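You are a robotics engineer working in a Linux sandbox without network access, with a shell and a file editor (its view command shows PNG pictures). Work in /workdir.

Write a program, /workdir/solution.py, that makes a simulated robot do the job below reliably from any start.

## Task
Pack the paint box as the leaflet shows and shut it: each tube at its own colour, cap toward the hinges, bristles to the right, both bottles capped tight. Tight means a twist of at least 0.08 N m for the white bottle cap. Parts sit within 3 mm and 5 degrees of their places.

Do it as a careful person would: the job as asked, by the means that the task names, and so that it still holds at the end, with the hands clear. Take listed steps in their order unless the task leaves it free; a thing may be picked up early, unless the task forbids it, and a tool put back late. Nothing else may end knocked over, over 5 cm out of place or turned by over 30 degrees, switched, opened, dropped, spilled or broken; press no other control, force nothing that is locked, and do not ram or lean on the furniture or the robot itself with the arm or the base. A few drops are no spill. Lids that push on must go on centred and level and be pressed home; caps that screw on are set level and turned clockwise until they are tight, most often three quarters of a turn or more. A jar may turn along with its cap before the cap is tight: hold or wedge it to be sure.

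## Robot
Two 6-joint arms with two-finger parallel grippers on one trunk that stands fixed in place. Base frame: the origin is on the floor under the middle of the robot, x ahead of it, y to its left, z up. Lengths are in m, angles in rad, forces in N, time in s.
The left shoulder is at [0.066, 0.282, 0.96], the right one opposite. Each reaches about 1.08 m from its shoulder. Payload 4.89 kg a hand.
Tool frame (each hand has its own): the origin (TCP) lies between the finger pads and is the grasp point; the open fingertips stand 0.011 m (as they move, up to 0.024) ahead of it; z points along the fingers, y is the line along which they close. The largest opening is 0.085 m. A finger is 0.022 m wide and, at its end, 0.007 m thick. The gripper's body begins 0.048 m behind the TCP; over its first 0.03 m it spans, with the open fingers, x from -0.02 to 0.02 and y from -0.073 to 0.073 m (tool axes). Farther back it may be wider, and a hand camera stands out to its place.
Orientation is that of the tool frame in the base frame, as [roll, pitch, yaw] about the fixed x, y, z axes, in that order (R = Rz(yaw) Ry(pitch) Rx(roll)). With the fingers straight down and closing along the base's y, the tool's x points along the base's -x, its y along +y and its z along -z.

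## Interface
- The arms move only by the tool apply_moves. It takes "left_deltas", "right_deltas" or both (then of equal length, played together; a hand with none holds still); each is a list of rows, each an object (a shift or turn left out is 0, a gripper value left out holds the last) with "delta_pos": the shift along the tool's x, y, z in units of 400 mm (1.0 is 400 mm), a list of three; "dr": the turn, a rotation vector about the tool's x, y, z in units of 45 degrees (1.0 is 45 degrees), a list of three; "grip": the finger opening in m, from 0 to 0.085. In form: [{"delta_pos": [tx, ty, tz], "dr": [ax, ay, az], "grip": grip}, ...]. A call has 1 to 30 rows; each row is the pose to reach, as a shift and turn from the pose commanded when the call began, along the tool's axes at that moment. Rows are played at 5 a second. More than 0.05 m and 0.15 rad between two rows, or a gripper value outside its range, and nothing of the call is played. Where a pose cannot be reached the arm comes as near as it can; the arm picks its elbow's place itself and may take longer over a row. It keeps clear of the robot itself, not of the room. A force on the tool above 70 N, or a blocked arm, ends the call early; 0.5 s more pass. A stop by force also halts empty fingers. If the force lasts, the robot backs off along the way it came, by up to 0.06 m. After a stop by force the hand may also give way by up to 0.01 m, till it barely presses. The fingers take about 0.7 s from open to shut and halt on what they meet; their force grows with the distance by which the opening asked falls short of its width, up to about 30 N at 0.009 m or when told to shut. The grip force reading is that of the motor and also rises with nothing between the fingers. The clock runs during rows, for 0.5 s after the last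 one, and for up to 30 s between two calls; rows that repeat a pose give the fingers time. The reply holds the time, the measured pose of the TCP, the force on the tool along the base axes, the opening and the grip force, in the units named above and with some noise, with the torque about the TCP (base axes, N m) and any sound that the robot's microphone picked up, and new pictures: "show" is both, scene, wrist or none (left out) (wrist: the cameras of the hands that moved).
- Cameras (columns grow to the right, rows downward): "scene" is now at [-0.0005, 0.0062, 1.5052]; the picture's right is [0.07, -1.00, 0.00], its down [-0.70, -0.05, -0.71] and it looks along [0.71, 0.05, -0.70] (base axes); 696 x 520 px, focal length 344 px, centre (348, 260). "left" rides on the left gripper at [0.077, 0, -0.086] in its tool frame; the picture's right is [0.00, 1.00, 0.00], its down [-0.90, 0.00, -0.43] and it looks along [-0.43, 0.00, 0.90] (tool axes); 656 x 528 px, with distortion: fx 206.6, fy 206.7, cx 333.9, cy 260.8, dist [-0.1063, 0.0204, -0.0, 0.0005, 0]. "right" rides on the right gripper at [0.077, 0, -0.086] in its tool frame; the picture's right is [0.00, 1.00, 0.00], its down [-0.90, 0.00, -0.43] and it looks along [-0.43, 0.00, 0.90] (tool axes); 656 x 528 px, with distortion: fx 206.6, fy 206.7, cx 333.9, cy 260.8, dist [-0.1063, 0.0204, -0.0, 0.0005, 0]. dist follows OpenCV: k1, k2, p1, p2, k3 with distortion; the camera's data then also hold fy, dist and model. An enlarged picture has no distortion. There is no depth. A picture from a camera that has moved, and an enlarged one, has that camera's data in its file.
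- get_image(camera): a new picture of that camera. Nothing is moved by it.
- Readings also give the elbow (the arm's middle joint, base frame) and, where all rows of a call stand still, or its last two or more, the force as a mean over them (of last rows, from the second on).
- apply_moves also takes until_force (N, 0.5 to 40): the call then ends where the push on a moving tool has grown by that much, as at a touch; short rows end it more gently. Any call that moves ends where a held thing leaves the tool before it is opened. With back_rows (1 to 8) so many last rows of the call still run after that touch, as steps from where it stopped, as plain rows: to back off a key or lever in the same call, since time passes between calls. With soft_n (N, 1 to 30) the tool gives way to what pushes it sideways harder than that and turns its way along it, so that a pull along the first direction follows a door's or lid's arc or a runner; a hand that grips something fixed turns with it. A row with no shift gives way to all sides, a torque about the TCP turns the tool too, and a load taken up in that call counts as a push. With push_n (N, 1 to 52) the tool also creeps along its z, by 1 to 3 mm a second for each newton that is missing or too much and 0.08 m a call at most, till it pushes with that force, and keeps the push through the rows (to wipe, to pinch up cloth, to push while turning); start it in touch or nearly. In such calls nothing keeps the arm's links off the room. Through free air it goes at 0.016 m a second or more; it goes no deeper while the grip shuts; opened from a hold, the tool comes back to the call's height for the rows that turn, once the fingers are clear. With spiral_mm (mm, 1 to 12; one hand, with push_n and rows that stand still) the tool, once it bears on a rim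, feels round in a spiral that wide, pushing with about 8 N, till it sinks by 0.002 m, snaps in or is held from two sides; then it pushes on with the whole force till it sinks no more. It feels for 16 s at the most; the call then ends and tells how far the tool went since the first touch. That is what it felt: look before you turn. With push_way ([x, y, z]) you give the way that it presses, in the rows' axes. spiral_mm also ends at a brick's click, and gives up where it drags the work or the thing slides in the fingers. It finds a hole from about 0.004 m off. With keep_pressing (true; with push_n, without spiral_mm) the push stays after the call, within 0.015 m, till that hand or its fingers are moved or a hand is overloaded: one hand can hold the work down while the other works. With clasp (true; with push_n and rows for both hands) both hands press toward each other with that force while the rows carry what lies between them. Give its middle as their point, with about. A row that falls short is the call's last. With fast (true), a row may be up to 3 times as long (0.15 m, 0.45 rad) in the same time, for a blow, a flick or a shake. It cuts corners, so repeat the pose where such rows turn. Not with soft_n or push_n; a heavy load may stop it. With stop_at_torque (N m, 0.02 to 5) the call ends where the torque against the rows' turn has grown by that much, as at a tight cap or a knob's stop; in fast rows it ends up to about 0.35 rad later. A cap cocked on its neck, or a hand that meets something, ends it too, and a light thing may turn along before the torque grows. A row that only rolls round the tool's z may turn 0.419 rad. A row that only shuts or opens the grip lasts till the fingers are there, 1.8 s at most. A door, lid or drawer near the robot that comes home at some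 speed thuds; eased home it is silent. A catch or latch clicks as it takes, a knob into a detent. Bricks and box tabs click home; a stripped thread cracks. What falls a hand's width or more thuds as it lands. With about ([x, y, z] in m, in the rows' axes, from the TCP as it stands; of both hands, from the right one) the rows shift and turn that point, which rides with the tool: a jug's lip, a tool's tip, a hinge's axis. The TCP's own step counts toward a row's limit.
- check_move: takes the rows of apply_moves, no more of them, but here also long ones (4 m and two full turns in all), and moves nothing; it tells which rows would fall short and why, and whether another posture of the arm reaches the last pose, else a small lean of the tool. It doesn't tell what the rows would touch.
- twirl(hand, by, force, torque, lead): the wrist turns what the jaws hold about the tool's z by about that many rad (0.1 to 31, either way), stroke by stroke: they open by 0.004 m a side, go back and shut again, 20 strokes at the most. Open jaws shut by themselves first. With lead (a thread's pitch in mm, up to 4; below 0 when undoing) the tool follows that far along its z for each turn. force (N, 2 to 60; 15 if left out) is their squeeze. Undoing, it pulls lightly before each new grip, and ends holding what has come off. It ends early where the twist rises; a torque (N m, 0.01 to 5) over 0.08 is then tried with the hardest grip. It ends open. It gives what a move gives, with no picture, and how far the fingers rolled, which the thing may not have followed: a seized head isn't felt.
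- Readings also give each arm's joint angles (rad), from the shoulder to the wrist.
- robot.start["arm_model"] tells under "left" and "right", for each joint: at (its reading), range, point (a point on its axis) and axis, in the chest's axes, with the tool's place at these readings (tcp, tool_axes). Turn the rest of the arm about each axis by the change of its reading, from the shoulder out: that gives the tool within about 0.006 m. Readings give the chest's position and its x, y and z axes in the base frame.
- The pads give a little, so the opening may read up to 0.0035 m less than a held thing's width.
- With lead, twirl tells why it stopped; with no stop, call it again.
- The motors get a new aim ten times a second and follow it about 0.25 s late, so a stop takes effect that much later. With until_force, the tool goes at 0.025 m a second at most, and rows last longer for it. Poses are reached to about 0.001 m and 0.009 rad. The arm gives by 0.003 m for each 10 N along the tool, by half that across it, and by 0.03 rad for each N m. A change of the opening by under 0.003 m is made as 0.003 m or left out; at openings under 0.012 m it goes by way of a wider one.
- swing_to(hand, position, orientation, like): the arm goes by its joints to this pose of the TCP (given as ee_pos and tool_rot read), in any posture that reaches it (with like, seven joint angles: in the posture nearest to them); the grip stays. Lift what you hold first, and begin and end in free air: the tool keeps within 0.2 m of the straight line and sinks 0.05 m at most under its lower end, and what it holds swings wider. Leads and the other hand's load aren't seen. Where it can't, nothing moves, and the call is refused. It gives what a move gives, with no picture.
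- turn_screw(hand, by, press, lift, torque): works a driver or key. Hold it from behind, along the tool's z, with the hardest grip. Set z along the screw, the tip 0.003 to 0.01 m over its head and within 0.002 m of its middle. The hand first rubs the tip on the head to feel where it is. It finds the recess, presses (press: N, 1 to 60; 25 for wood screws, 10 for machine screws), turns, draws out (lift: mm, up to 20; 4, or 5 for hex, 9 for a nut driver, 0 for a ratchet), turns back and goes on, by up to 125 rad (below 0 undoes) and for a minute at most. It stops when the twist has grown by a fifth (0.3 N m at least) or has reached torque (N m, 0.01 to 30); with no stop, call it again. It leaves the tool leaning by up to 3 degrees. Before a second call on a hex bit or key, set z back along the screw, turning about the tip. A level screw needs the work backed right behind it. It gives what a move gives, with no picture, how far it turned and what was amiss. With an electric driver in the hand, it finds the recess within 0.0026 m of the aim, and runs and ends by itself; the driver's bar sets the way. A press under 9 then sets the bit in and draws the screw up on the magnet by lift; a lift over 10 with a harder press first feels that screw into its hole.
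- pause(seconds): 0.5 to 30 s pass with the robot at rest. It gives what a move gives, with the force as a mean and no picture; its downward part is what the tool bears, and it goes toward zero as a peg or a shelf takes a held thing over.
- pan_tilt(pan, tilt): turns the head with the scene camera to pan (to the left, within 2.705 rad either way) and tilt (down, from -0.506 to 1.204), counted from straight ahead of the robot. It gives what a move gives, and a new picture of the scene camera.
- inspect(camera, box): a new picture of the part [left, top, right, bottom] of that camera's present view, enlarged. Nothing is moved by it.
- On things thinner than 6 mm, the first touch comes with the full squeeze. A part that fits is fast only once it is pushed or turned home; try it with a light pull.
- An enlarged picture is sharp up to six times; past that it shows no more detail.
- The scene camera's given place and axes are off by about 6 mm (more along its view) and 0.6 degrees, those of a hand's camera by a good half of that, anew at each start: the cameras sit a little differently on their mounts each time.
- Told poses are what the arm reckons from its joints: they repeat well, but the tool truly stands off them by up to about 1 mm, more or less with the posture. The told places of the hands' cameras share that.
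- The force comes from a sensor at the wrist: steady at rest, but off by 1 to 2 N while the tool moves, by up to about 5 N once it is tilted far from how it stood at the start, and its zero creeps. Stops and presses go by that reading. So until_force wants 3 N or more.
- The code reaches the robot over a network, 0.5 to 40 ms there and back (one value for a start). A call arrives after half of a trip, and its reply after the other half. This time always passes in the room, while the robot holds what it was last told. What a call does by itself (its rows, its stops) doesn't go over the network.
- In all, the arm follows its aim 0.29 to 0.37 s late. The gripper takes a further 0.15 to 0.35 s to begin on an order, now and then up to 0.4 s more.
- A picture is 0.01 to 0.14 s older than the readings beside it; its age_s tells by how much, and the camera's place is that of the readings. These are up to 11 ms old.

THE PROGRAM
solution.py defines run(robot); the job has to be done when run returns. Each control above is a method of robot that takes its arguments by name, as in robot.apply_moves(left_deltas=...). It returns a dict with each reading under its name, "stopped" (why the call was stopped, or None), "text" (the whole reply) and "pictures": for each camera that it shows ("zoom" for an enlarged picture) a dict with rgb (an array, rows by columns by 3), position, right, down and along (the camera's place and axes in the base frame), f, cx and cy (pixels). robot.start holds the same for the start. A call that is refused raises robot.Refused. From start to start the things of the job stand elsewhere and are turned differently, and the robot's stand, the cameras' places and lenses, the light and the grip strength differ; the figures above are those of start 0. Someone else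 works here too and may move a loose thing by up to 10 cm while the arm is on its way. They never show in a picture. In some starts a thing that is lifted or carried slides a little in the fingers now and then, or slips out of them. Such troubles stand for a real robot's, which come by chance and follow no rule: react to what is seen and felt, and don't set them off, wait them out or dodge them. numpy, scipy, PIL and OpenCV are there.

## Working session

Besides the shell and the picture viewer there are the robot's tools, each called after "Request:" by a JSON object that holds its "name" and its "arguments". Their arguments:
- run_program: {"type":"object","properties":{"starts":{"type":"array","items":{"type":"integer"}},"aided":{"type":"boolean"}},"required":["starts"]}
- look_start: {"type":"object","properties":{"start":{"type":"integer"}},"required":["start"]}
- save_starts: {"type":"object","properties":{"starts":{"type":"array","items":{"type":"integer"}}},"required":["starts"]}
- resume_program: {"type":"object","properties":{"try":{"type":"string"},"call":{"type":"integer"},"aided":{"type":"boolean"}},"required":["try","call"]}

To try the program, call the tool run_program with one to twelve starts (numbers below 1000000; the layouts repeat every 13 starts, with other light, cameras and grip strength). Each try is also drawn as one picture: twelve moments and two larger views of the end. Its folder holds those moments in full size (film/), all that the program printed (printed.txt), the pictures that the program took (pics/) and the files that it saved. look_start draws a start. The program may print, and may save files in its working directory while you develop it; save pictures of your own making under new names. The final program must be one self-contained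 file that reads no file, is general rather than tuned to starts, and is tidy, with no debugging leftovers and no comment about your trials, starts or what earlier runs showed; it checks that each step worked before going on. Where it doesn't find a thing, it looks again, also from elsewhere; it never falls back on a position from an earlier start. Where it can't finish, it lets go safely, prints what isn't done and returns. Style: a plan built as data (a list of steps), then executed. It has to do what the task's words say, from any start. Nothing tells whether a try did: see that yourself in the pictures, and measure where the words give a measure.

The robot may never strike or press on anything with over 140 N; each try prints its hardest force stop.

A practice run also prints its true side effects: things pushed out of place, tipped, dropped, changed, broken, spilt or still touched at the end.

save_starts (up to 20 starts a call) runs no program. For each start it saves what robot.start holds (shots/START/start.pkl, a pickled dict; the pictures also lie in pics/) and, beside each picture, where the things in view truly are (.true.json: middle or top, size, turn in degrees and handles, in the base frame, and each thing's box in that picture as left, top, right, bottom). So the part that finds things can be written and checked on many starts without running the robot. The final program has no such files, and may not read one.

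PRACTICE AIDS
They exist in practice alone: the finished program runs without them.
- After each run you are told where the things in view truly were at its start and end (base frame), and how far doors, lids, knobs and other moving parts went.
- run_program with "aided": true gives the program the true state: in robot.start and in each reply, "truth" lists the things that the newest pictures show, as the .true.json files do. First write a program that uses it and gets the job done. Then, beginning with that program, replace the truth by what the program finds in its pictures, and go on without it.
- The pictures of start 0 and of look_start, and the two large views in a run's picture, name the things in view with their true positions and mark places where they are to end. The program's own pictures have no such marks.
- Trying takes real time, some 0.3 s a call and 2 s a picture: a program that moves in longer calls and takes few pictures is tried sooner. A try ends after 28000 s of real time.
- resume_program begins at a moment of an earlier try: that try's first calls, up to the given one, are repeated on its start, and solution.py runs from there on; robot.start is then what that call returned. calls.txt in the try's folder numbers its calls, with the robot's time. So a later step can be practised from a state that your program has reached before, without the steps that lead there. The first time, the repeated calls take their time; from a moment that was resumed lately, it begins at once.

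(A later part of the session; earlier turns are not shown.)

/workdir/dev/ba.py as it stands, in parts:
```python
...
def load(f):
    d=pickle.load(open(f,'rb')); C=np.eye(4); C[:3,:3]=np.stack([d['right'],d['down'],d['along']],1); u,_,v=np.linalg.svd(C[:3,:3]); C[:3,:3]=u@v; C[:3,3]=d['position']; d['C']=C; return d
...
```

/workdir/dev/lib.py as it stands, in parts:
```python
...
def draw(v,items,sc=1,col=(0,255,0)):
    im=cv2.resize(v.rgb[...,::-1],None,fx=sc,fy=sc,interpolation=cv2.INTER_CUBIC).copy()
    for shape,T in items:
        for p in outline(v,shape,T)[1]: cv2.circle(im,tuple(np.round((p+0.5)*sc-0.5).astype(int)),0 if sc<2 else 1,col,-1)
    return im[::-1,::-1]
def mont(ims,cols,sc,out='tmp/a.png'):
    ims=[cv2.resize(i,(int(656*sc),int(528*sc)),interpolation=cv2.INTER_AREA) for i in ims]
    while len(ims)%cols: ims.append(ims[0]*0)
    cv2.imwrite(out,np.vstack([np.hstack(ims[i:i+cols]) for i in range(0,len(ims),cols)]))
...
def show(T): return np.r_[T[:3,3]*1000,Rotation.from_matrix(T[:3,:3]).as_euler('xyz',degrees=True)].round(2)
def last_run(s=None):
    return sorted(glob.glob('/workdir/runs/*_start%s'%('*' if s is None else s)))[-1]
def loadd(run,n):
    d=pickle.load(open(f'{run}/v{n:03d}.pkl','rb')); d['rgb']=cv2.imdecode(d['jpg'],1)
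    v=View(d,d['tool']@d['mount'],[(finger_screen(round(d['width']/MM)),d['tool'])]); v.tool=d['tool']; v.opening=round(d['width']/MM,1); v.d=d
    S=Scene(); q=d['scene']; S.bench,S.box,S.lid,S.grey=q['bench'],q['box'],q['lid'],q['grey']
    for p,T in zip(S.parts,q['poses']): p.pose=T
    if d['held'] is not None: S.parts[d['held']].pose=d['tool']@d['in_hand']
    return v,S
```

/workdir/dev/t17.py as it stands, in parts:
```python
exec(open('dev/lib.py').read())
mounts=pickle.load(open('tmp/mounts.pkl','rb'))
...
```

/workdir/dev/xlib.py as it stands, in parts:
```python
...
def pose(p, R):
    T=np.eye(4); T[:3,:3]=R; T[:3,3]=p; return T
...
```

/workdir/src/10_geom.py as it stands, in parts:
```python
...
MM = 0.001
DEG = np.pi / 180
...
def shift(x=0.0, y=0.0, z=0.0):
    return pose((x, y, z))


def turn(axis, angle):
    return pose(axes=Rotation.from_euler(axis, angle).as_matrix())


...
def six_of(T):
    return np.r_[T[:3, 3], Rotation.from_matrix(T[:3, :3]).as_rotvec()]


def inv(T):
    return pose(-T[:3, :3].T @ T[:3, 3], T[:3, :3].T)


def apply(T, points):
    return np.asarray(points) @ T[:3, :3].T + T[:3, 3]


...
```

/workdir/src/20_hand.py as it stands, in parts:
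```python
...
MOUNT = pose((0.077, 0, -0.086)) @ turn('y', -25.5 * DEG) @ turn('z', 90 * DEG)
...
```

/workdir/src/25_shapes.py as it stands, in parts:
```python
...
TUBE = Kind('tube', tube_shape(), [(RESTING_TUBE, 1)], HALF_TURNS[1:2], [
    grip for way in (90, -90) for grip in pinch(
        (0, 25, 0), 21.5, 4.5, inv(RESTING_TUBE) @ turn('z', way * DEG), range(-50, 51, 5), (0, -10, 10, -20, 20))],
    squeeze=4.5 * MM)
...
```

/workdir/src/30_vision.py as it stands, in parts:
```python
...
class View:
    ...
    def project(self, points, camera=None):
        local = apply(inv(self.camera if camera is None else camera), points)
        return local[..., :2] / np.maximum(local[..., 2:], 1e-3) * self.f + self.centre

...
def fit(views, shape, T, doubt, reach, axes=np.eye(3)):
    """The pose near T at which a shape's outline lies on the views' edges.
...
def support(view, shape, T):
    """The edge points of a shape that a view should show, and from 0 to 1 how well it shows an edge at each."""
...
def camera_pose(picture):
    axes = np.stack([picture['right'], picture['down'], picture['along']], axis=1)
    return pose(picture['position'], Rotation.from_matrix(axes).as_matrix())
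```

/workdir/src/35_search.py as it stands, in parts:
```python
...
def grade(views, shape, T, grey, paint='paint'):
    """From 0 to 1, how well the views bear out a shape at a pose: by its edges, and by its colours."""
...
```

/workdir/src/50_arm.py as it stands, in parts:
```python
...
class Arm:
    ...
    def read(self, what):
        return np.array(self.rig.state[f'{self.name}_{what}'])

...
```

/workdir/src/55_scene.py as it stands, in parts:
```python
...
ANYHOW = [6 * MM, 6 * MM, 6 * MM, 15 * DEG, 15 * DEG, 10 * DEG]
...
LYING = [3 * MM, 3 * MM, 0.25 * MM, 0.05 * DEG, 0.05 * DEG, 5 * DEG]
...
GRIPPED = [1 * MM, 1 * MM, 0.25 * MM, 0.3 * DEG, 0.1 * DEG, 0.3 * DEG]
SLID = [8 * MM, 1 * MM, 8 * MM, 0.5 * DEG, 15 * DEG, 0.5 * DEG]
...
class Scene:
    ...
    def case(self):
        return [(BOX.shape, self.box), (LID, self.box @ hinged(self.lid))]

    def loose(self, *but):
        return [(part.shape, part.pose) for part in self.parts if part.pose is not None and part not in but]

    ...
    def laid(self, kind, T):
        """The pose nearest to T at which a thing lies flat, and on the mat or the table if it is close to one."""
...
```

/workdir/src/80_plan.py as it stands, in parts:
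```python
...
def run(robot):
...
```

```bash
cd /workdir && sed -n '/step 8/,$p' runs/012_start4/log.txt | cut -c1-200
```

```text
  251/181 == step 8 lay the umber tube in its slot
  251/181 route umber tube 0s l(0.93,0.51) y-2 l-3/-14 o12 c0.1 | l(0.89,-0.01) y-2 l-0/-15 o2 c1.2
  256/183   settled v35 umber tube [85, 85, 87] [ 0.6  0.3 -1.   1.1  2.7 -0. ]
  262/188   feel False [-0.4  0.3 -0.3] [-0.8 -0.1  0.5]
  264/189   jaws 17.0 -> 20.8 8.7 [-0.9  0.   1.1]
  265/190 route umber tube 0s l(0.89,-0.01) y-2 l-1/-15 o2 c1.2
  270/192   load v36 [63, 70] [ 0.6 -0.2  1.1 -0.  -0.2 -0.2]
  270/192   box v36 True [ 0.4 -1.   1.  -0.  -0.   0.2]
  274/197   load v37 [74, 74] [ 0.   0.  -0.1  0.  -0.   0.1]
  274/197   box v37 True [-0.5  0.4 -0.9  0.   0.  -0.1]
  280/202   feel False [-0.8  0.1 -0.1] [-0.2 -0.2 -0.3]
  282/203   jaws 24.0 -> 24.1 0.0 [-0.9  0.   0. ]
  283/205   box v38 True [ 0.4 -0.6  0.7 -0.   0.   0. ]
  283/205 seated umber tube False [-2.7  1.  -0.9  0.  -0.   0.3]
  283/205 route umber tube 2s 
  283/205 TROUBLE there is no way to move the umber tube [70, 74, 74]
  283/205 == step 9 lay the keeper bar over the tubes
  283/205 route keeper bar 0s l(0.67,0.07) y81 l-1/1 o12 c0.3 | l(0.84,0.09) y88 l0/0 o6 c0.8
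  289/207   settled v39 keeper bar [47, 47, 40] [-0.7  0.1  0.5 -0.5 -1.2  0.1]
  295/212   feel False [-0.9  0.4 -0.4] [-0.6 -0.5  0.1]
  297/213   jaws 3.0 -> 12.0 25.4 [-0.5 -0.2  0.2]
  298/214 route keeper bar 0s l(0.84,0.09) y88 l0/0 o6 c1.0
  301/216   load v40 [37, 53] [ -3.    0.3 -14.6   0.   -1.5   0.3]
  301/216   box v40 True [-0.6  1.5 -1.1  0.   0.   0. ]
  302/217 route keeper bar 2s l^(0.63,0.10) y88 l44/-1 o6 c1.5 | r^(0.64,0.17) y-92 l25/-1 o12 c2.7 | r(0.84,0.03) y88 l20/-1 o6 c3.1
  306/219   load v41 [51, 48] [ 0.1  0.3  0.1 -0.  -0.  -0.1]
  310/221   feel False [-1.3  0.3 -0.3] [-2.3  4.7 -1.4]
  311/222    > apply_moves heard: thud
  311/222   jaws 18.0 -> 17.9 0.1 [-2.2  4.4 -0.8]
  312/223 route keeper bar 0s l(0.63,0.09) y88 l25/-1 o12 c0.7 | l(0.84,0.09) y88 l-20/1 o6 c1.1
  314/225   settled v42 keeper bar [27, 18, 26] [ 1.1 -0.5  1.8 -0.  45.  -0.1]
  314/225 TROUBLE the keeper bar is not where it was [27, 18, 26]
  314/225 == step 10 slide the divider in
  314/225 route divider 0s l(0.67,0.19) y90 l-1/2 o12 c0.4 | l(0.78,0.11) y-2 l0/-0 o6 c0.0
  316/227   settled v43 divider [34, 35, 37] [ 1.1  1.9 -0.1  1.1 -2.4 -1.6]
  316/227 TROUBLE the divider is not where it was [34, 35, 37]
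  316/227 == step 11 stand the dipper in its socket
  316/227 route dipper 0s l(0.61,-0.23) y-2 l-0/-0 o12 c0.0 | l(0.77,0.08) y-2 l0/-0 o6 c0.0
  320/229   settled v44 dipper [59, 58, 63] [ 0.6  1.2  1.2 -0.5  0.1  0. ]
  326/234   feel False [-1.8  0.5 -0.8] [-0.5 -0.5 -0.2]
  328/235   jaws 23.0 -> 32.0 23.0 [-0.8 -0.6 -0.2]
  329/236 route dipper 0s l(0.77,0.08) y-2 l0/-0 o6 c0.0
  332/238   load v45 [62, 66] [ 0.9 -0.   0.2  0.  -0.   0. ]
  332/238   box v45 True [ 0.2  0.  -0.2 -0.  -0.  -0.3]
  337/243   load v46 [59, 62] [ 0.2 -0.1  0.   0.  -0.  -0. ]
  337/243   box v46 True [ 0.1 -0.3  0.8 -0.  -0.   0. ]
  344/248   feel False [-1.7  0.1 -0.6] [-0.3 -0.7  0.2]
  346/249   jaws 38.0 -> 38.0 0.1 [-0.9 -0.3  0.3]
  347/251   box v47 True [-0.4 -0.2 -0.2  0.   0.   0.1]
  347/251 seated dipper True [-0.5 -0.2  1.5 -1.   0.8  3.8]
  347/251 == step 12 stand a bottle in its socket
  347/251 route bottle 0s r(0.92,-0.18) y15 l3/-10 o12 c0.1 | r(0.77,0.04) y88 l10/-0 o6 c0.4
  354/254   settled v48 bottle [78, 78, 78] [-1.3  0.1  1.6 -0.2  0.3  1.3]
  360/259   feel False [0.1 0.8 0.1] [-0.2 -0.5  0.4]
  362/260   jaws 23.0 -> 31.2 22.0 [ 0.1 -0.6  0.4]
  363/261 route bottle 0s r(0.77,0.04) y89 l10/-0 o6 c0.4
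  366/263   load v49 [35, 44] [-1.5 -0.1  2.2  0.1  0.2 -0.1]
  366/263   box v49 True [ 0.1 -1.2  0.1  0.  -0.   0.1]
  368/264 route bottle 0s r(0.77,0.03) y89 l10/-0 o6 c0.4
  369/266   load v50 [43, 43] [ 0. -0.  0.  0. -0. -0.]
  369/266   box v50 True [-0.1  0.1 -0.2  0.  -0.  -0.1]
  374/271   load v51 [47, 47] [ 0.  0.  0.  0. -0. -0.]
  374/271   box v51 True [ 0.9  0.7  0.2 -0.   0.  -0.5]
  380/276   feel False [-0.3  0.9  0.2] [1.5 0.3 0. ]
  382/277   jaws 38.0 -> 38.0 0.0 [ 0.5 -0.4  0.3]
  383/279   box v52 True [-0.4 -0.5 -0.3  0.   0.   0.2]
  383/279 seated bottle True [ 0.2 -0.5  0.4  0.1 -0.   0. ]
  383/279 == step 13 stand a bottle in its socket
  383/279 route bottle 0s r(0.93,-0.10) y88 l20/-1 o12 c0.8 | r(0.77,-0.01) y88 l20/-1 o6 c0.5
  386/281   settled v53 bottle [66, 66, 66] [-0.5  1.9  1.6  0.6 -0.1  0. ]
  393/286   feel False [ 0.2  1.1 -0.1] [ 1.5 -0.8  0. ]
  395/287   jaws 23.0 -> 30.8 22.7 [ 1.5 -0.6  0. ]
  396/288 route bottle 0s r(0.77,-0.01) y88 l20/-1 o6 c0.5
  399/290   load v54 [60, 68] [ 0.1 -0.1  1.5 -0.   0.5 -0.1]
  399/290   box v54 True [ 0.2  0.4  0.6 -0.   0.   0. ]
  404/295   load v55 [65, 67] [-0. -0.  0. -0. -0. -0.]
  404/295   box v55 True [ 0.2  0.  -0.3 -0.  -0.  -0. ]
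  410/300   feel False [-0.1  0.4  0.3] [ 2.  -0.5 -1.1]
  412/301   jaws 38.0 -> 38.0 0.0 [ 1.8 -0.8 -0.3]
  413/303   box v56 True [ 0.  -0.1 -0.2  0.  -0.  -0. ]
  413/303 seated bottle True [-0.3  0.4  0.5  0.1  0.1 -0.1]
  413/303 == step 14 screw a cap on tight
  413/303 route cap 0s r(0.81,-0.08) y-2 l0/1 o12 c0.5 | r(0.77,0.04) y-2 l-0/-0 o6 c0.0
  418/305   settled v57 cap [32, 44, 42] [ 0.6 -2.9  4.2  0.7 -0.3  0. ]
  418/305 route cap 0s r(0.81,-0.08) y-2 l0/0 o12 c0.0 | r(0.77,0.04) y-2 l-0/-0 o6 c0.0
  419/307   settled v58 cap [62, 62, 58] [ 0.1 -0.1  0.  -0.   0.  -0. ]
  426/312   feel False [-0.1  0.2  0.3] [ 0.1  0.  -0.2]
  428/313   jaws 16.0 -> 24.8 28.3 [-0.4  0.2  0.1]
  429/314 route cap 0s r(0.77,0.04) y-2 l-0/0 o6 c0.0
  431/316 TROUBLE the cap is not in the fingers as it was [58, 14, 15]
```

```bash
cd /workdir && cat > dev/sv.py <<'E'
# sv.py cols scale [plain] run:n ...
exec(open('dev/lib.py').read())
a=sys.argv[3:]; plain=a[0]=='plain'; ims=[]
for q in a[plain:]:
    if ':' in q: r,q=q.split(':'); run=sorted(glob.glob('runs/%s*_start%s'%tuple(r.split('/')) if '/' in r else 'runs/*_start'+r))[-1]
    v,S=loadd(run,int(q)); im=v.rgb[::-1,::-1,::-1].copy() if plain or S.box is None else draw(v,S.case()+S.loose()).copy()
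    cv2.putText(im,'%s v%s'%(run[5:],q),(3,20),0,0.7,(0,255,255),2); ims.append(im)
mont(ims,int(sys.argv[1]),float(sys.argv[2]))
E
python dev/sv.py 4 0.62 0:7 12 6:8 10 19 5:32 37 39 45 4:39 40 59
```

```text
Traceback (most recent call last):
  File "/workdir/dev/sv.py", line 2, in <module>
    exec(open('dev/lib.py').read())
    ~~~~^^^^^^^^^^^^^^^^^^^^^^^^^^^
  File "<string>", line 2, in <module>
  File "/workdir/src/75_closing.py", line 2
    def screw_on(self, cap, bottle):
IndentationError: unexpected indent
```

View /workdir/tmp/a.png

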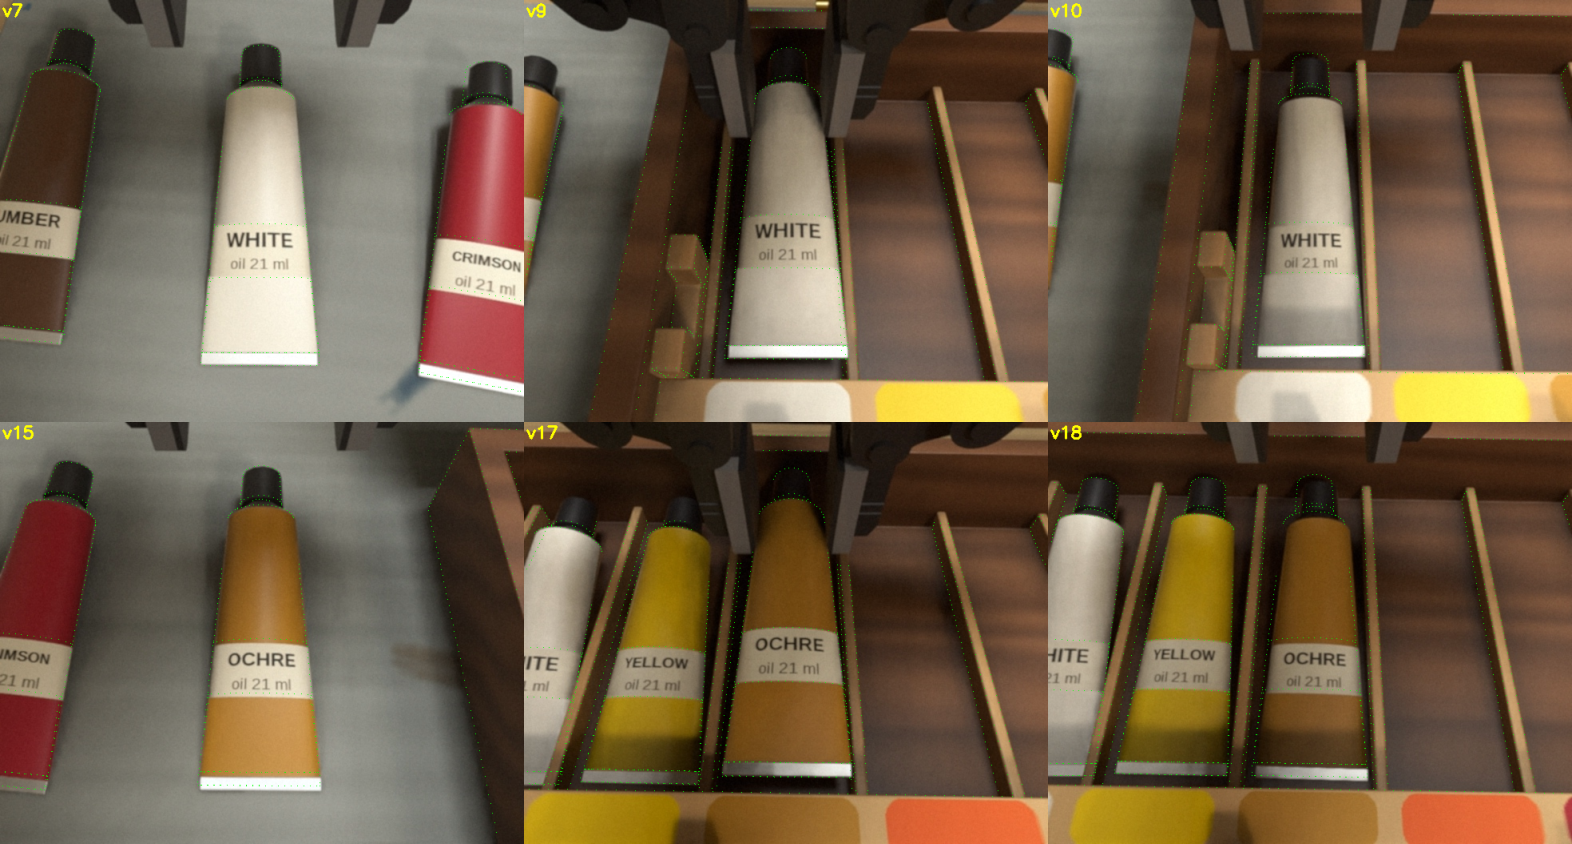

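```bash
cd /workdir && sed -i "2s|.*|open('/workdir/tmp/all%d.py'%os.getpid(),'w').write(''.join(open(_f).read() for _f in sorted(glob.glob('/workdir/src/*.py')))); os.replace('/workdir/tmp/all%d.py'%os.getpid(),'/workdir/tmp/all.py'); exec(compile(open('/workdir/tmp/all.py').read(),'/workdir/tmp/all.py','exec'))|" dev/lib.py && rm tmp/a.png && python dev/sv.py 4 0.62 0:7 12 6:8 10 19 5:32 37 39 45 4:39 40 59
```

```text
(no output)
```

View /workdir/tmp/a.png

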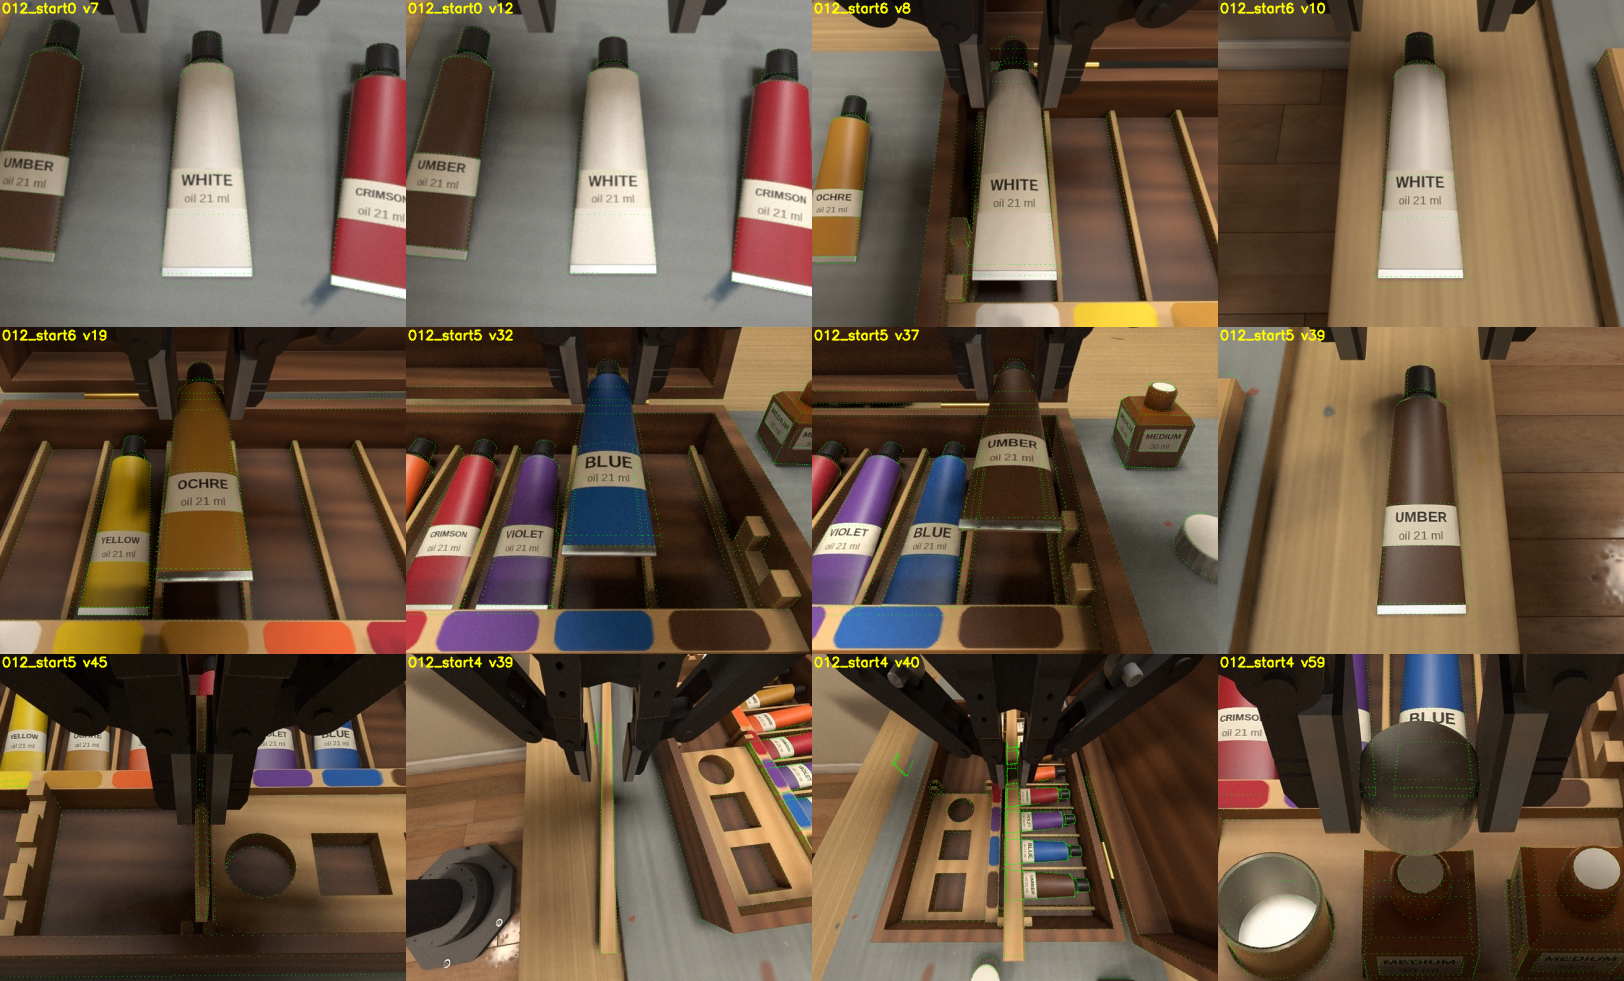

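```bash
cd /workdir && cat > dev/t18.py <<'E'
exec(open('dev/lib.py').read())
ims=[]
for s,n,p in ((0,7,'white'),(6,10,'white'),(5,39,'umber')):
    v,S=loadd(last_run(s),n); part=S.tubes[p]; print(s,show(inv(MOUNT)@v.d['mount']),show(part.pose))
    free=fit([v],part.shape,part.pose,ANYHOW,4*MM); flat=fit([v],part.shape,S.laid(TUBE,part.pose),LYING,3*MM)
    for T in (flat,free):
        print('   ',show(T),'%.2f'%S.grade([v],part,T)); i,w=support(v,part.shape,T); im=cv2.resize(v.rgb[...,::-1],None,fx=2,fy=2,interpolation=cv2.INTER_CUBIC)
        for q,k in zip(v.project(apply(T,part.shape.points[i])),w): cv2.circle(im,tuple(np.round((q+.5)*2-.5).astype(int)),2,(0,255*k,255*(1-k)),-1)
        ims.append(im[::-1,::-1][50:1000,520:800])
cv2.imwrite('tmp/a.png',np.hstack(ims))
E
python dev/t18.py
```

```text
0 [-0.71  0.32  5.02  0.    0.31 -0.4 ] [907.62 420.6  758.78   8.06   0.23 -88.28]
    [906.73 420.2  758.79   7.9    0.   -88.27] 0.50
    [906.06 420.51 764.8    5.34 -16.43 -90.02] 0.68
6 [ 1.63 -0.4  -0.76  0.12  0.17 -0.2 ] [604.61  81.17 746.63   7.9    0.    -0.19]
    [605.15  80.76 746.68   7.9   -0.     0.09] 0.44
    [604.84  80.11 751.51   6.18  24.85   2.7 ] 0.56
5 [ 1.19 -2.63 -5.12 -0.03 -0.27  0.25] [ 605.18 -110.42  746.63    7.9     0.   -179.89]
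    [ 606.25 -110.02  746.26    7.9     0.   -179.78] 0.73
    [ 606.08 -110.22  745.64    7.97   11.98 -177.85] 0.83
```

View /workdir/tmp/a.png

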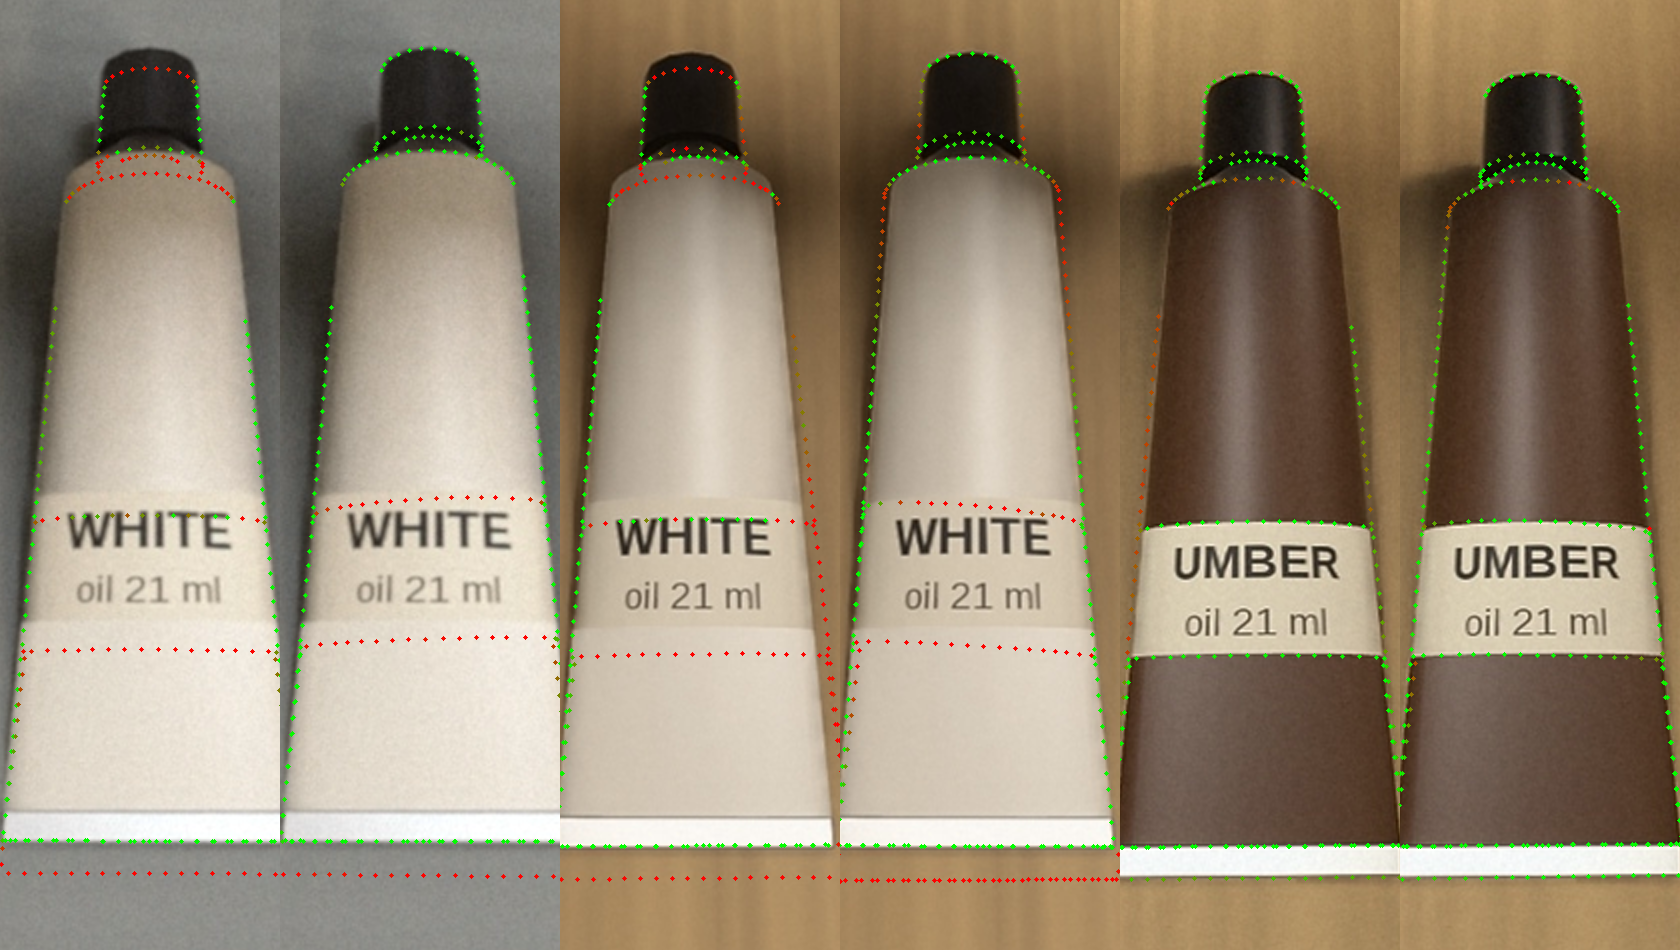

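```bash
cd /workdir && cat >> dev/lib.py <<'E'
def dots(v,shape,T,sc=2,pad=25,gain=1.0):
    i,w=support(v,shape,T); im=cv2.resize(np.uint8(255*(v.rgb[...,::-1]/255)**gain),None,fx=sc,fy=sc,interpolation=cv2.INTER_CUBIC); P=(v.project(apply(T,shape.points[i]))+.5)*sc-.5
    for q,k in zip(P,w): cv2.circle(im,tuple(np.round(q).astype(int)),1,(0,255*k,255*(1-k)),-1)
    a=np.maximum(P.min(0)-pad,0).astype(int); b=(P.max(0)+pad).astype(int); return im[a[1]:b[1],a[0]:b[0]][::-1,::-1]
def row(ims,out='tmp/a.png'):
    H=max(i.shape[0] for i in ims); cv2.imwrite(out,np.hstack([cv2.copyMakeBorder(i,0,H-i.shape[0],0,4,0) for i in ims]))
def dv(T): s=six_of(T); return np.r_[s[:3]*1000,s[3:]/DEG].round(1)
E
cat > dev/t19.py <<'E'
exec(open('dev/lib.py').read())
ims=[]
for s,n in ((4,40),(6,19),(5,45),(4,59)):
    v,S=loadd(last_run(s),n); part=S.parts[v.d['held']]; ax=v.tool[:3,:3]; print(s,part.name,show(v.d['in_hand']))
    g=fit([v],part.shape,part.pose,GRIPPED,1.5*MM,ax); out=[]
    for dx,dz,p in itertools.product((-4,0,4),(0,4),(-10,0,10)):
        piv=v.tool@shift(z=.021); T=fit([v],part.shape,piv@shift(dx*MM,0,dz*MM)@turn('y',p*DEG)@inv(piv)@part.pose,SLID,3*MM,ax); out.append((support(v,part.shape,T)[1].mean(),dv(inv(piv)@T@inv(part.pose)@piv),T))
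    out.sort(key=lambda o:-o[0]); print('  grip %.2f'%support(v,part.shape,g)[1].mean(),dv(inv(piv)@g@inv(part.pose)@piv)); [print('    %.2f'%o[0],o[1]) for o in out[:3]]
    ims+=[dots(v,part.shape,T,2.2 if n!=59 else 1.2,30,.6) for T in (g,out[0][2])]
row(ims)
E
python dev/t19.py; grep load runs/012_start5/log.txt | awk 'NR%2==1' | head -7
```

```text
4 keeper bar [-31.74   0.07  19.89 179.98  -0.17 179.87]
  grip 0.46 [ 0.   0.1 -0.1 -0.   0.   0.1]
    0.61 [-13.8   0.4 -15.3   0.1  -2.3   0.3]
    0.60 [ -3.1   0.4 -14.1   0.   -1.8   0.3]
    0.60 [ -7.8   0.5 -16.    0.1  -3.    0.3]
6 ochre tube [ 27.28  -0.18  18.13 173.11   0.27 -90.2 ]
  grip 0.80 [ 0.7  0.4  0.3 -0.   0.  -0.4]
    0.84 [ 0.5  0.3  0.9 -0.  -0.  -0.5]
    0.84 [ 0.5  0.3  0.9 -0.  -0.  -0.5]
    0.84 [ 0.5  0.3  0.9 -0.  -0.  -0.5]
5 divider [  -0.6    -0.04   24.78 -179.77   -0.09   89.83]
  grip 0.63 [ 0.9  0.1  0.  -0.  -0.   0.1]
    0.73 [  6.   -0.1 -13.6  -0.2  -4.6   0.1]
    0.71 [ 3.9  0.1 -9.5 -0.2 12.9  0. ]
    0.71 [ 3.4  0.  -9.6 -0.1 13.6 -0. ]
4 cap [ -0.07   0.03  20.62 180.    -0.09 -89.83]
  grip 0.76 [ 0.7  0.1  0.1 -0.   0.   0. ]
    0.79 [ 0.5  0.1  0.3 -0.   1.5 -0. ]
    0.79 [ 0.7  0.1  0.1 -0.   1.7 -0. ]
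    0.79 [ 0.6  0.1  0.1 -0.   1.7 -0. ]
   60/24   load v8 [48, 58] [-0.1 -0.3  1.5 -0.   0.3  0.5]
   86/48   load v12 [38, 50] [ 0.1  0.2  1.3 -0.2  0.1  1.3]
  113/72   load v16 [32, 41] [-0.2  0.9  1.6 -0.  -0.2  0.7]
  141/96   load v20 [44, 54] [ 0.2  1.1  1.2 -0.  -0.5  1. ]
  170/120   load v24 [29, 38] [ 0.2  1.1  1.6  0.1 -0.7  0.8]
  198/144   load v28 [57, 66] [-0.2  0.9  2.2 -0.  -1.7  0.9]
  227/168   load v32 [21, 66] [ 1.2  0.7  2.5  0.1 -3.8  0.2]
```

View /workdir/tmp/a.png

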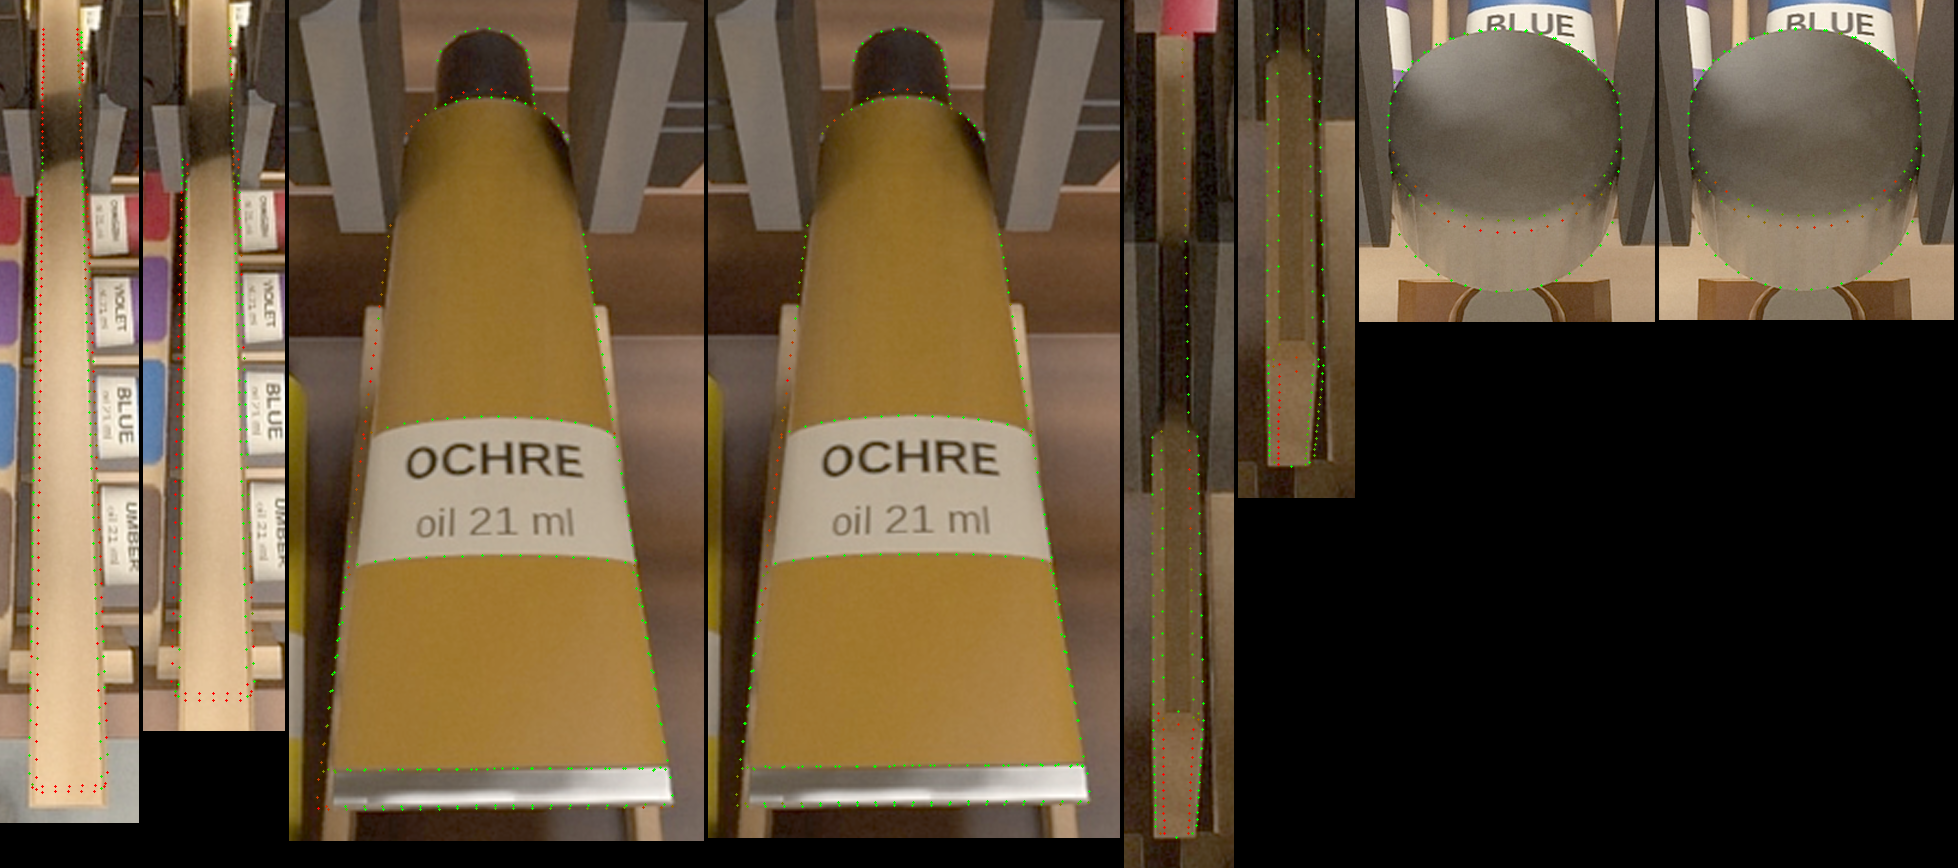

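```bash
cd /workdir && python - <<'E'
exec(open('dev/lib.py').read())
for a in ('left','right'):
    o=[]
    for s in range(13):
        d=pickle.load(open(f'shots/{s}/start.pkl','rb')); T=pose(d[a+'_ee_pos'],Rotation.from_euler('xyz',d[a+'_tool_rot']).as_matrix())
        six=six_of(inv(T)@camera_pose(d['pictures'][a])@inv(MOUNT)); o.append(np.r_[((inv(T)@camera_pose(d['pictures'][a]))[:3,3])*1000,six[3:]/DEG])
    print(a,np.mean(o,0),np.std(o,0))
E
cat start0/pics/000_left.json | head -30; grep -n "look\|inspect" dev/xlib.py | head -5; sed -n 1,6p runs/012_start4/calls.txt; ls runs/012_start4/pics | head -4; cat runs/012_start4/pics/$(ls runs/012_start4/pics | grep json | head -1)
```

```text
left [ 76.83  -0.18 -86.63  -0.01  -0.03   0.04] [0.6  0.72 0.15 0.07 0.04 0.06]
right [ 76.61  -0.1  -86.31  -0.    -0.03  -0.02] [0.66 0.93 0.18 0.06 0.02 0.05]
{"position": [0.4811, 0.3089, 1.1571], "right": [0.0015, 1.0, 0.0004], "down": [0.9025, -0.0015, 0.4307], "along": [0.4307, -0.0003, -0.9025], "f": 206.6, "cx": 333.9, "cy": 260.8, "fy": 206.7, "dist": [-0.1063, 0.0204, -0.0, 0.0005, 0], "model": "radial", "age_s": 0.037}46:        r=s.r.get_image(camera=h) if box is None else s.r.inspect(camera=h,box=box)
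51:    "tool pose whose camera sits at pos, looks at target; camera on the robot's side for yaw 0"
1 2.5 s apply_moves
2 6.9 s apply_moves
3 7.0 s inspect
4 9.5 s apply_moves
5 9.5 s inspect
6 9.6 s inspect
000_left.json
000_left.png
000_right.json
000_right.png
{"position": [0.1926, 0.5704, 1.0931], "right": [-0.0006, 1.0, 0.0038], "down": [0.9041, -0.0011, 0.4274], "along": [0.4274, 0.0037, -0.9041], "f": 206.6, "cx": 333.9, "cy": 260.8, "fy": 206.7, "dist": [-0.1063, 0.0204, -0.0, 0.0005, 0], "model": "radial", "age_s": 0.054}
```

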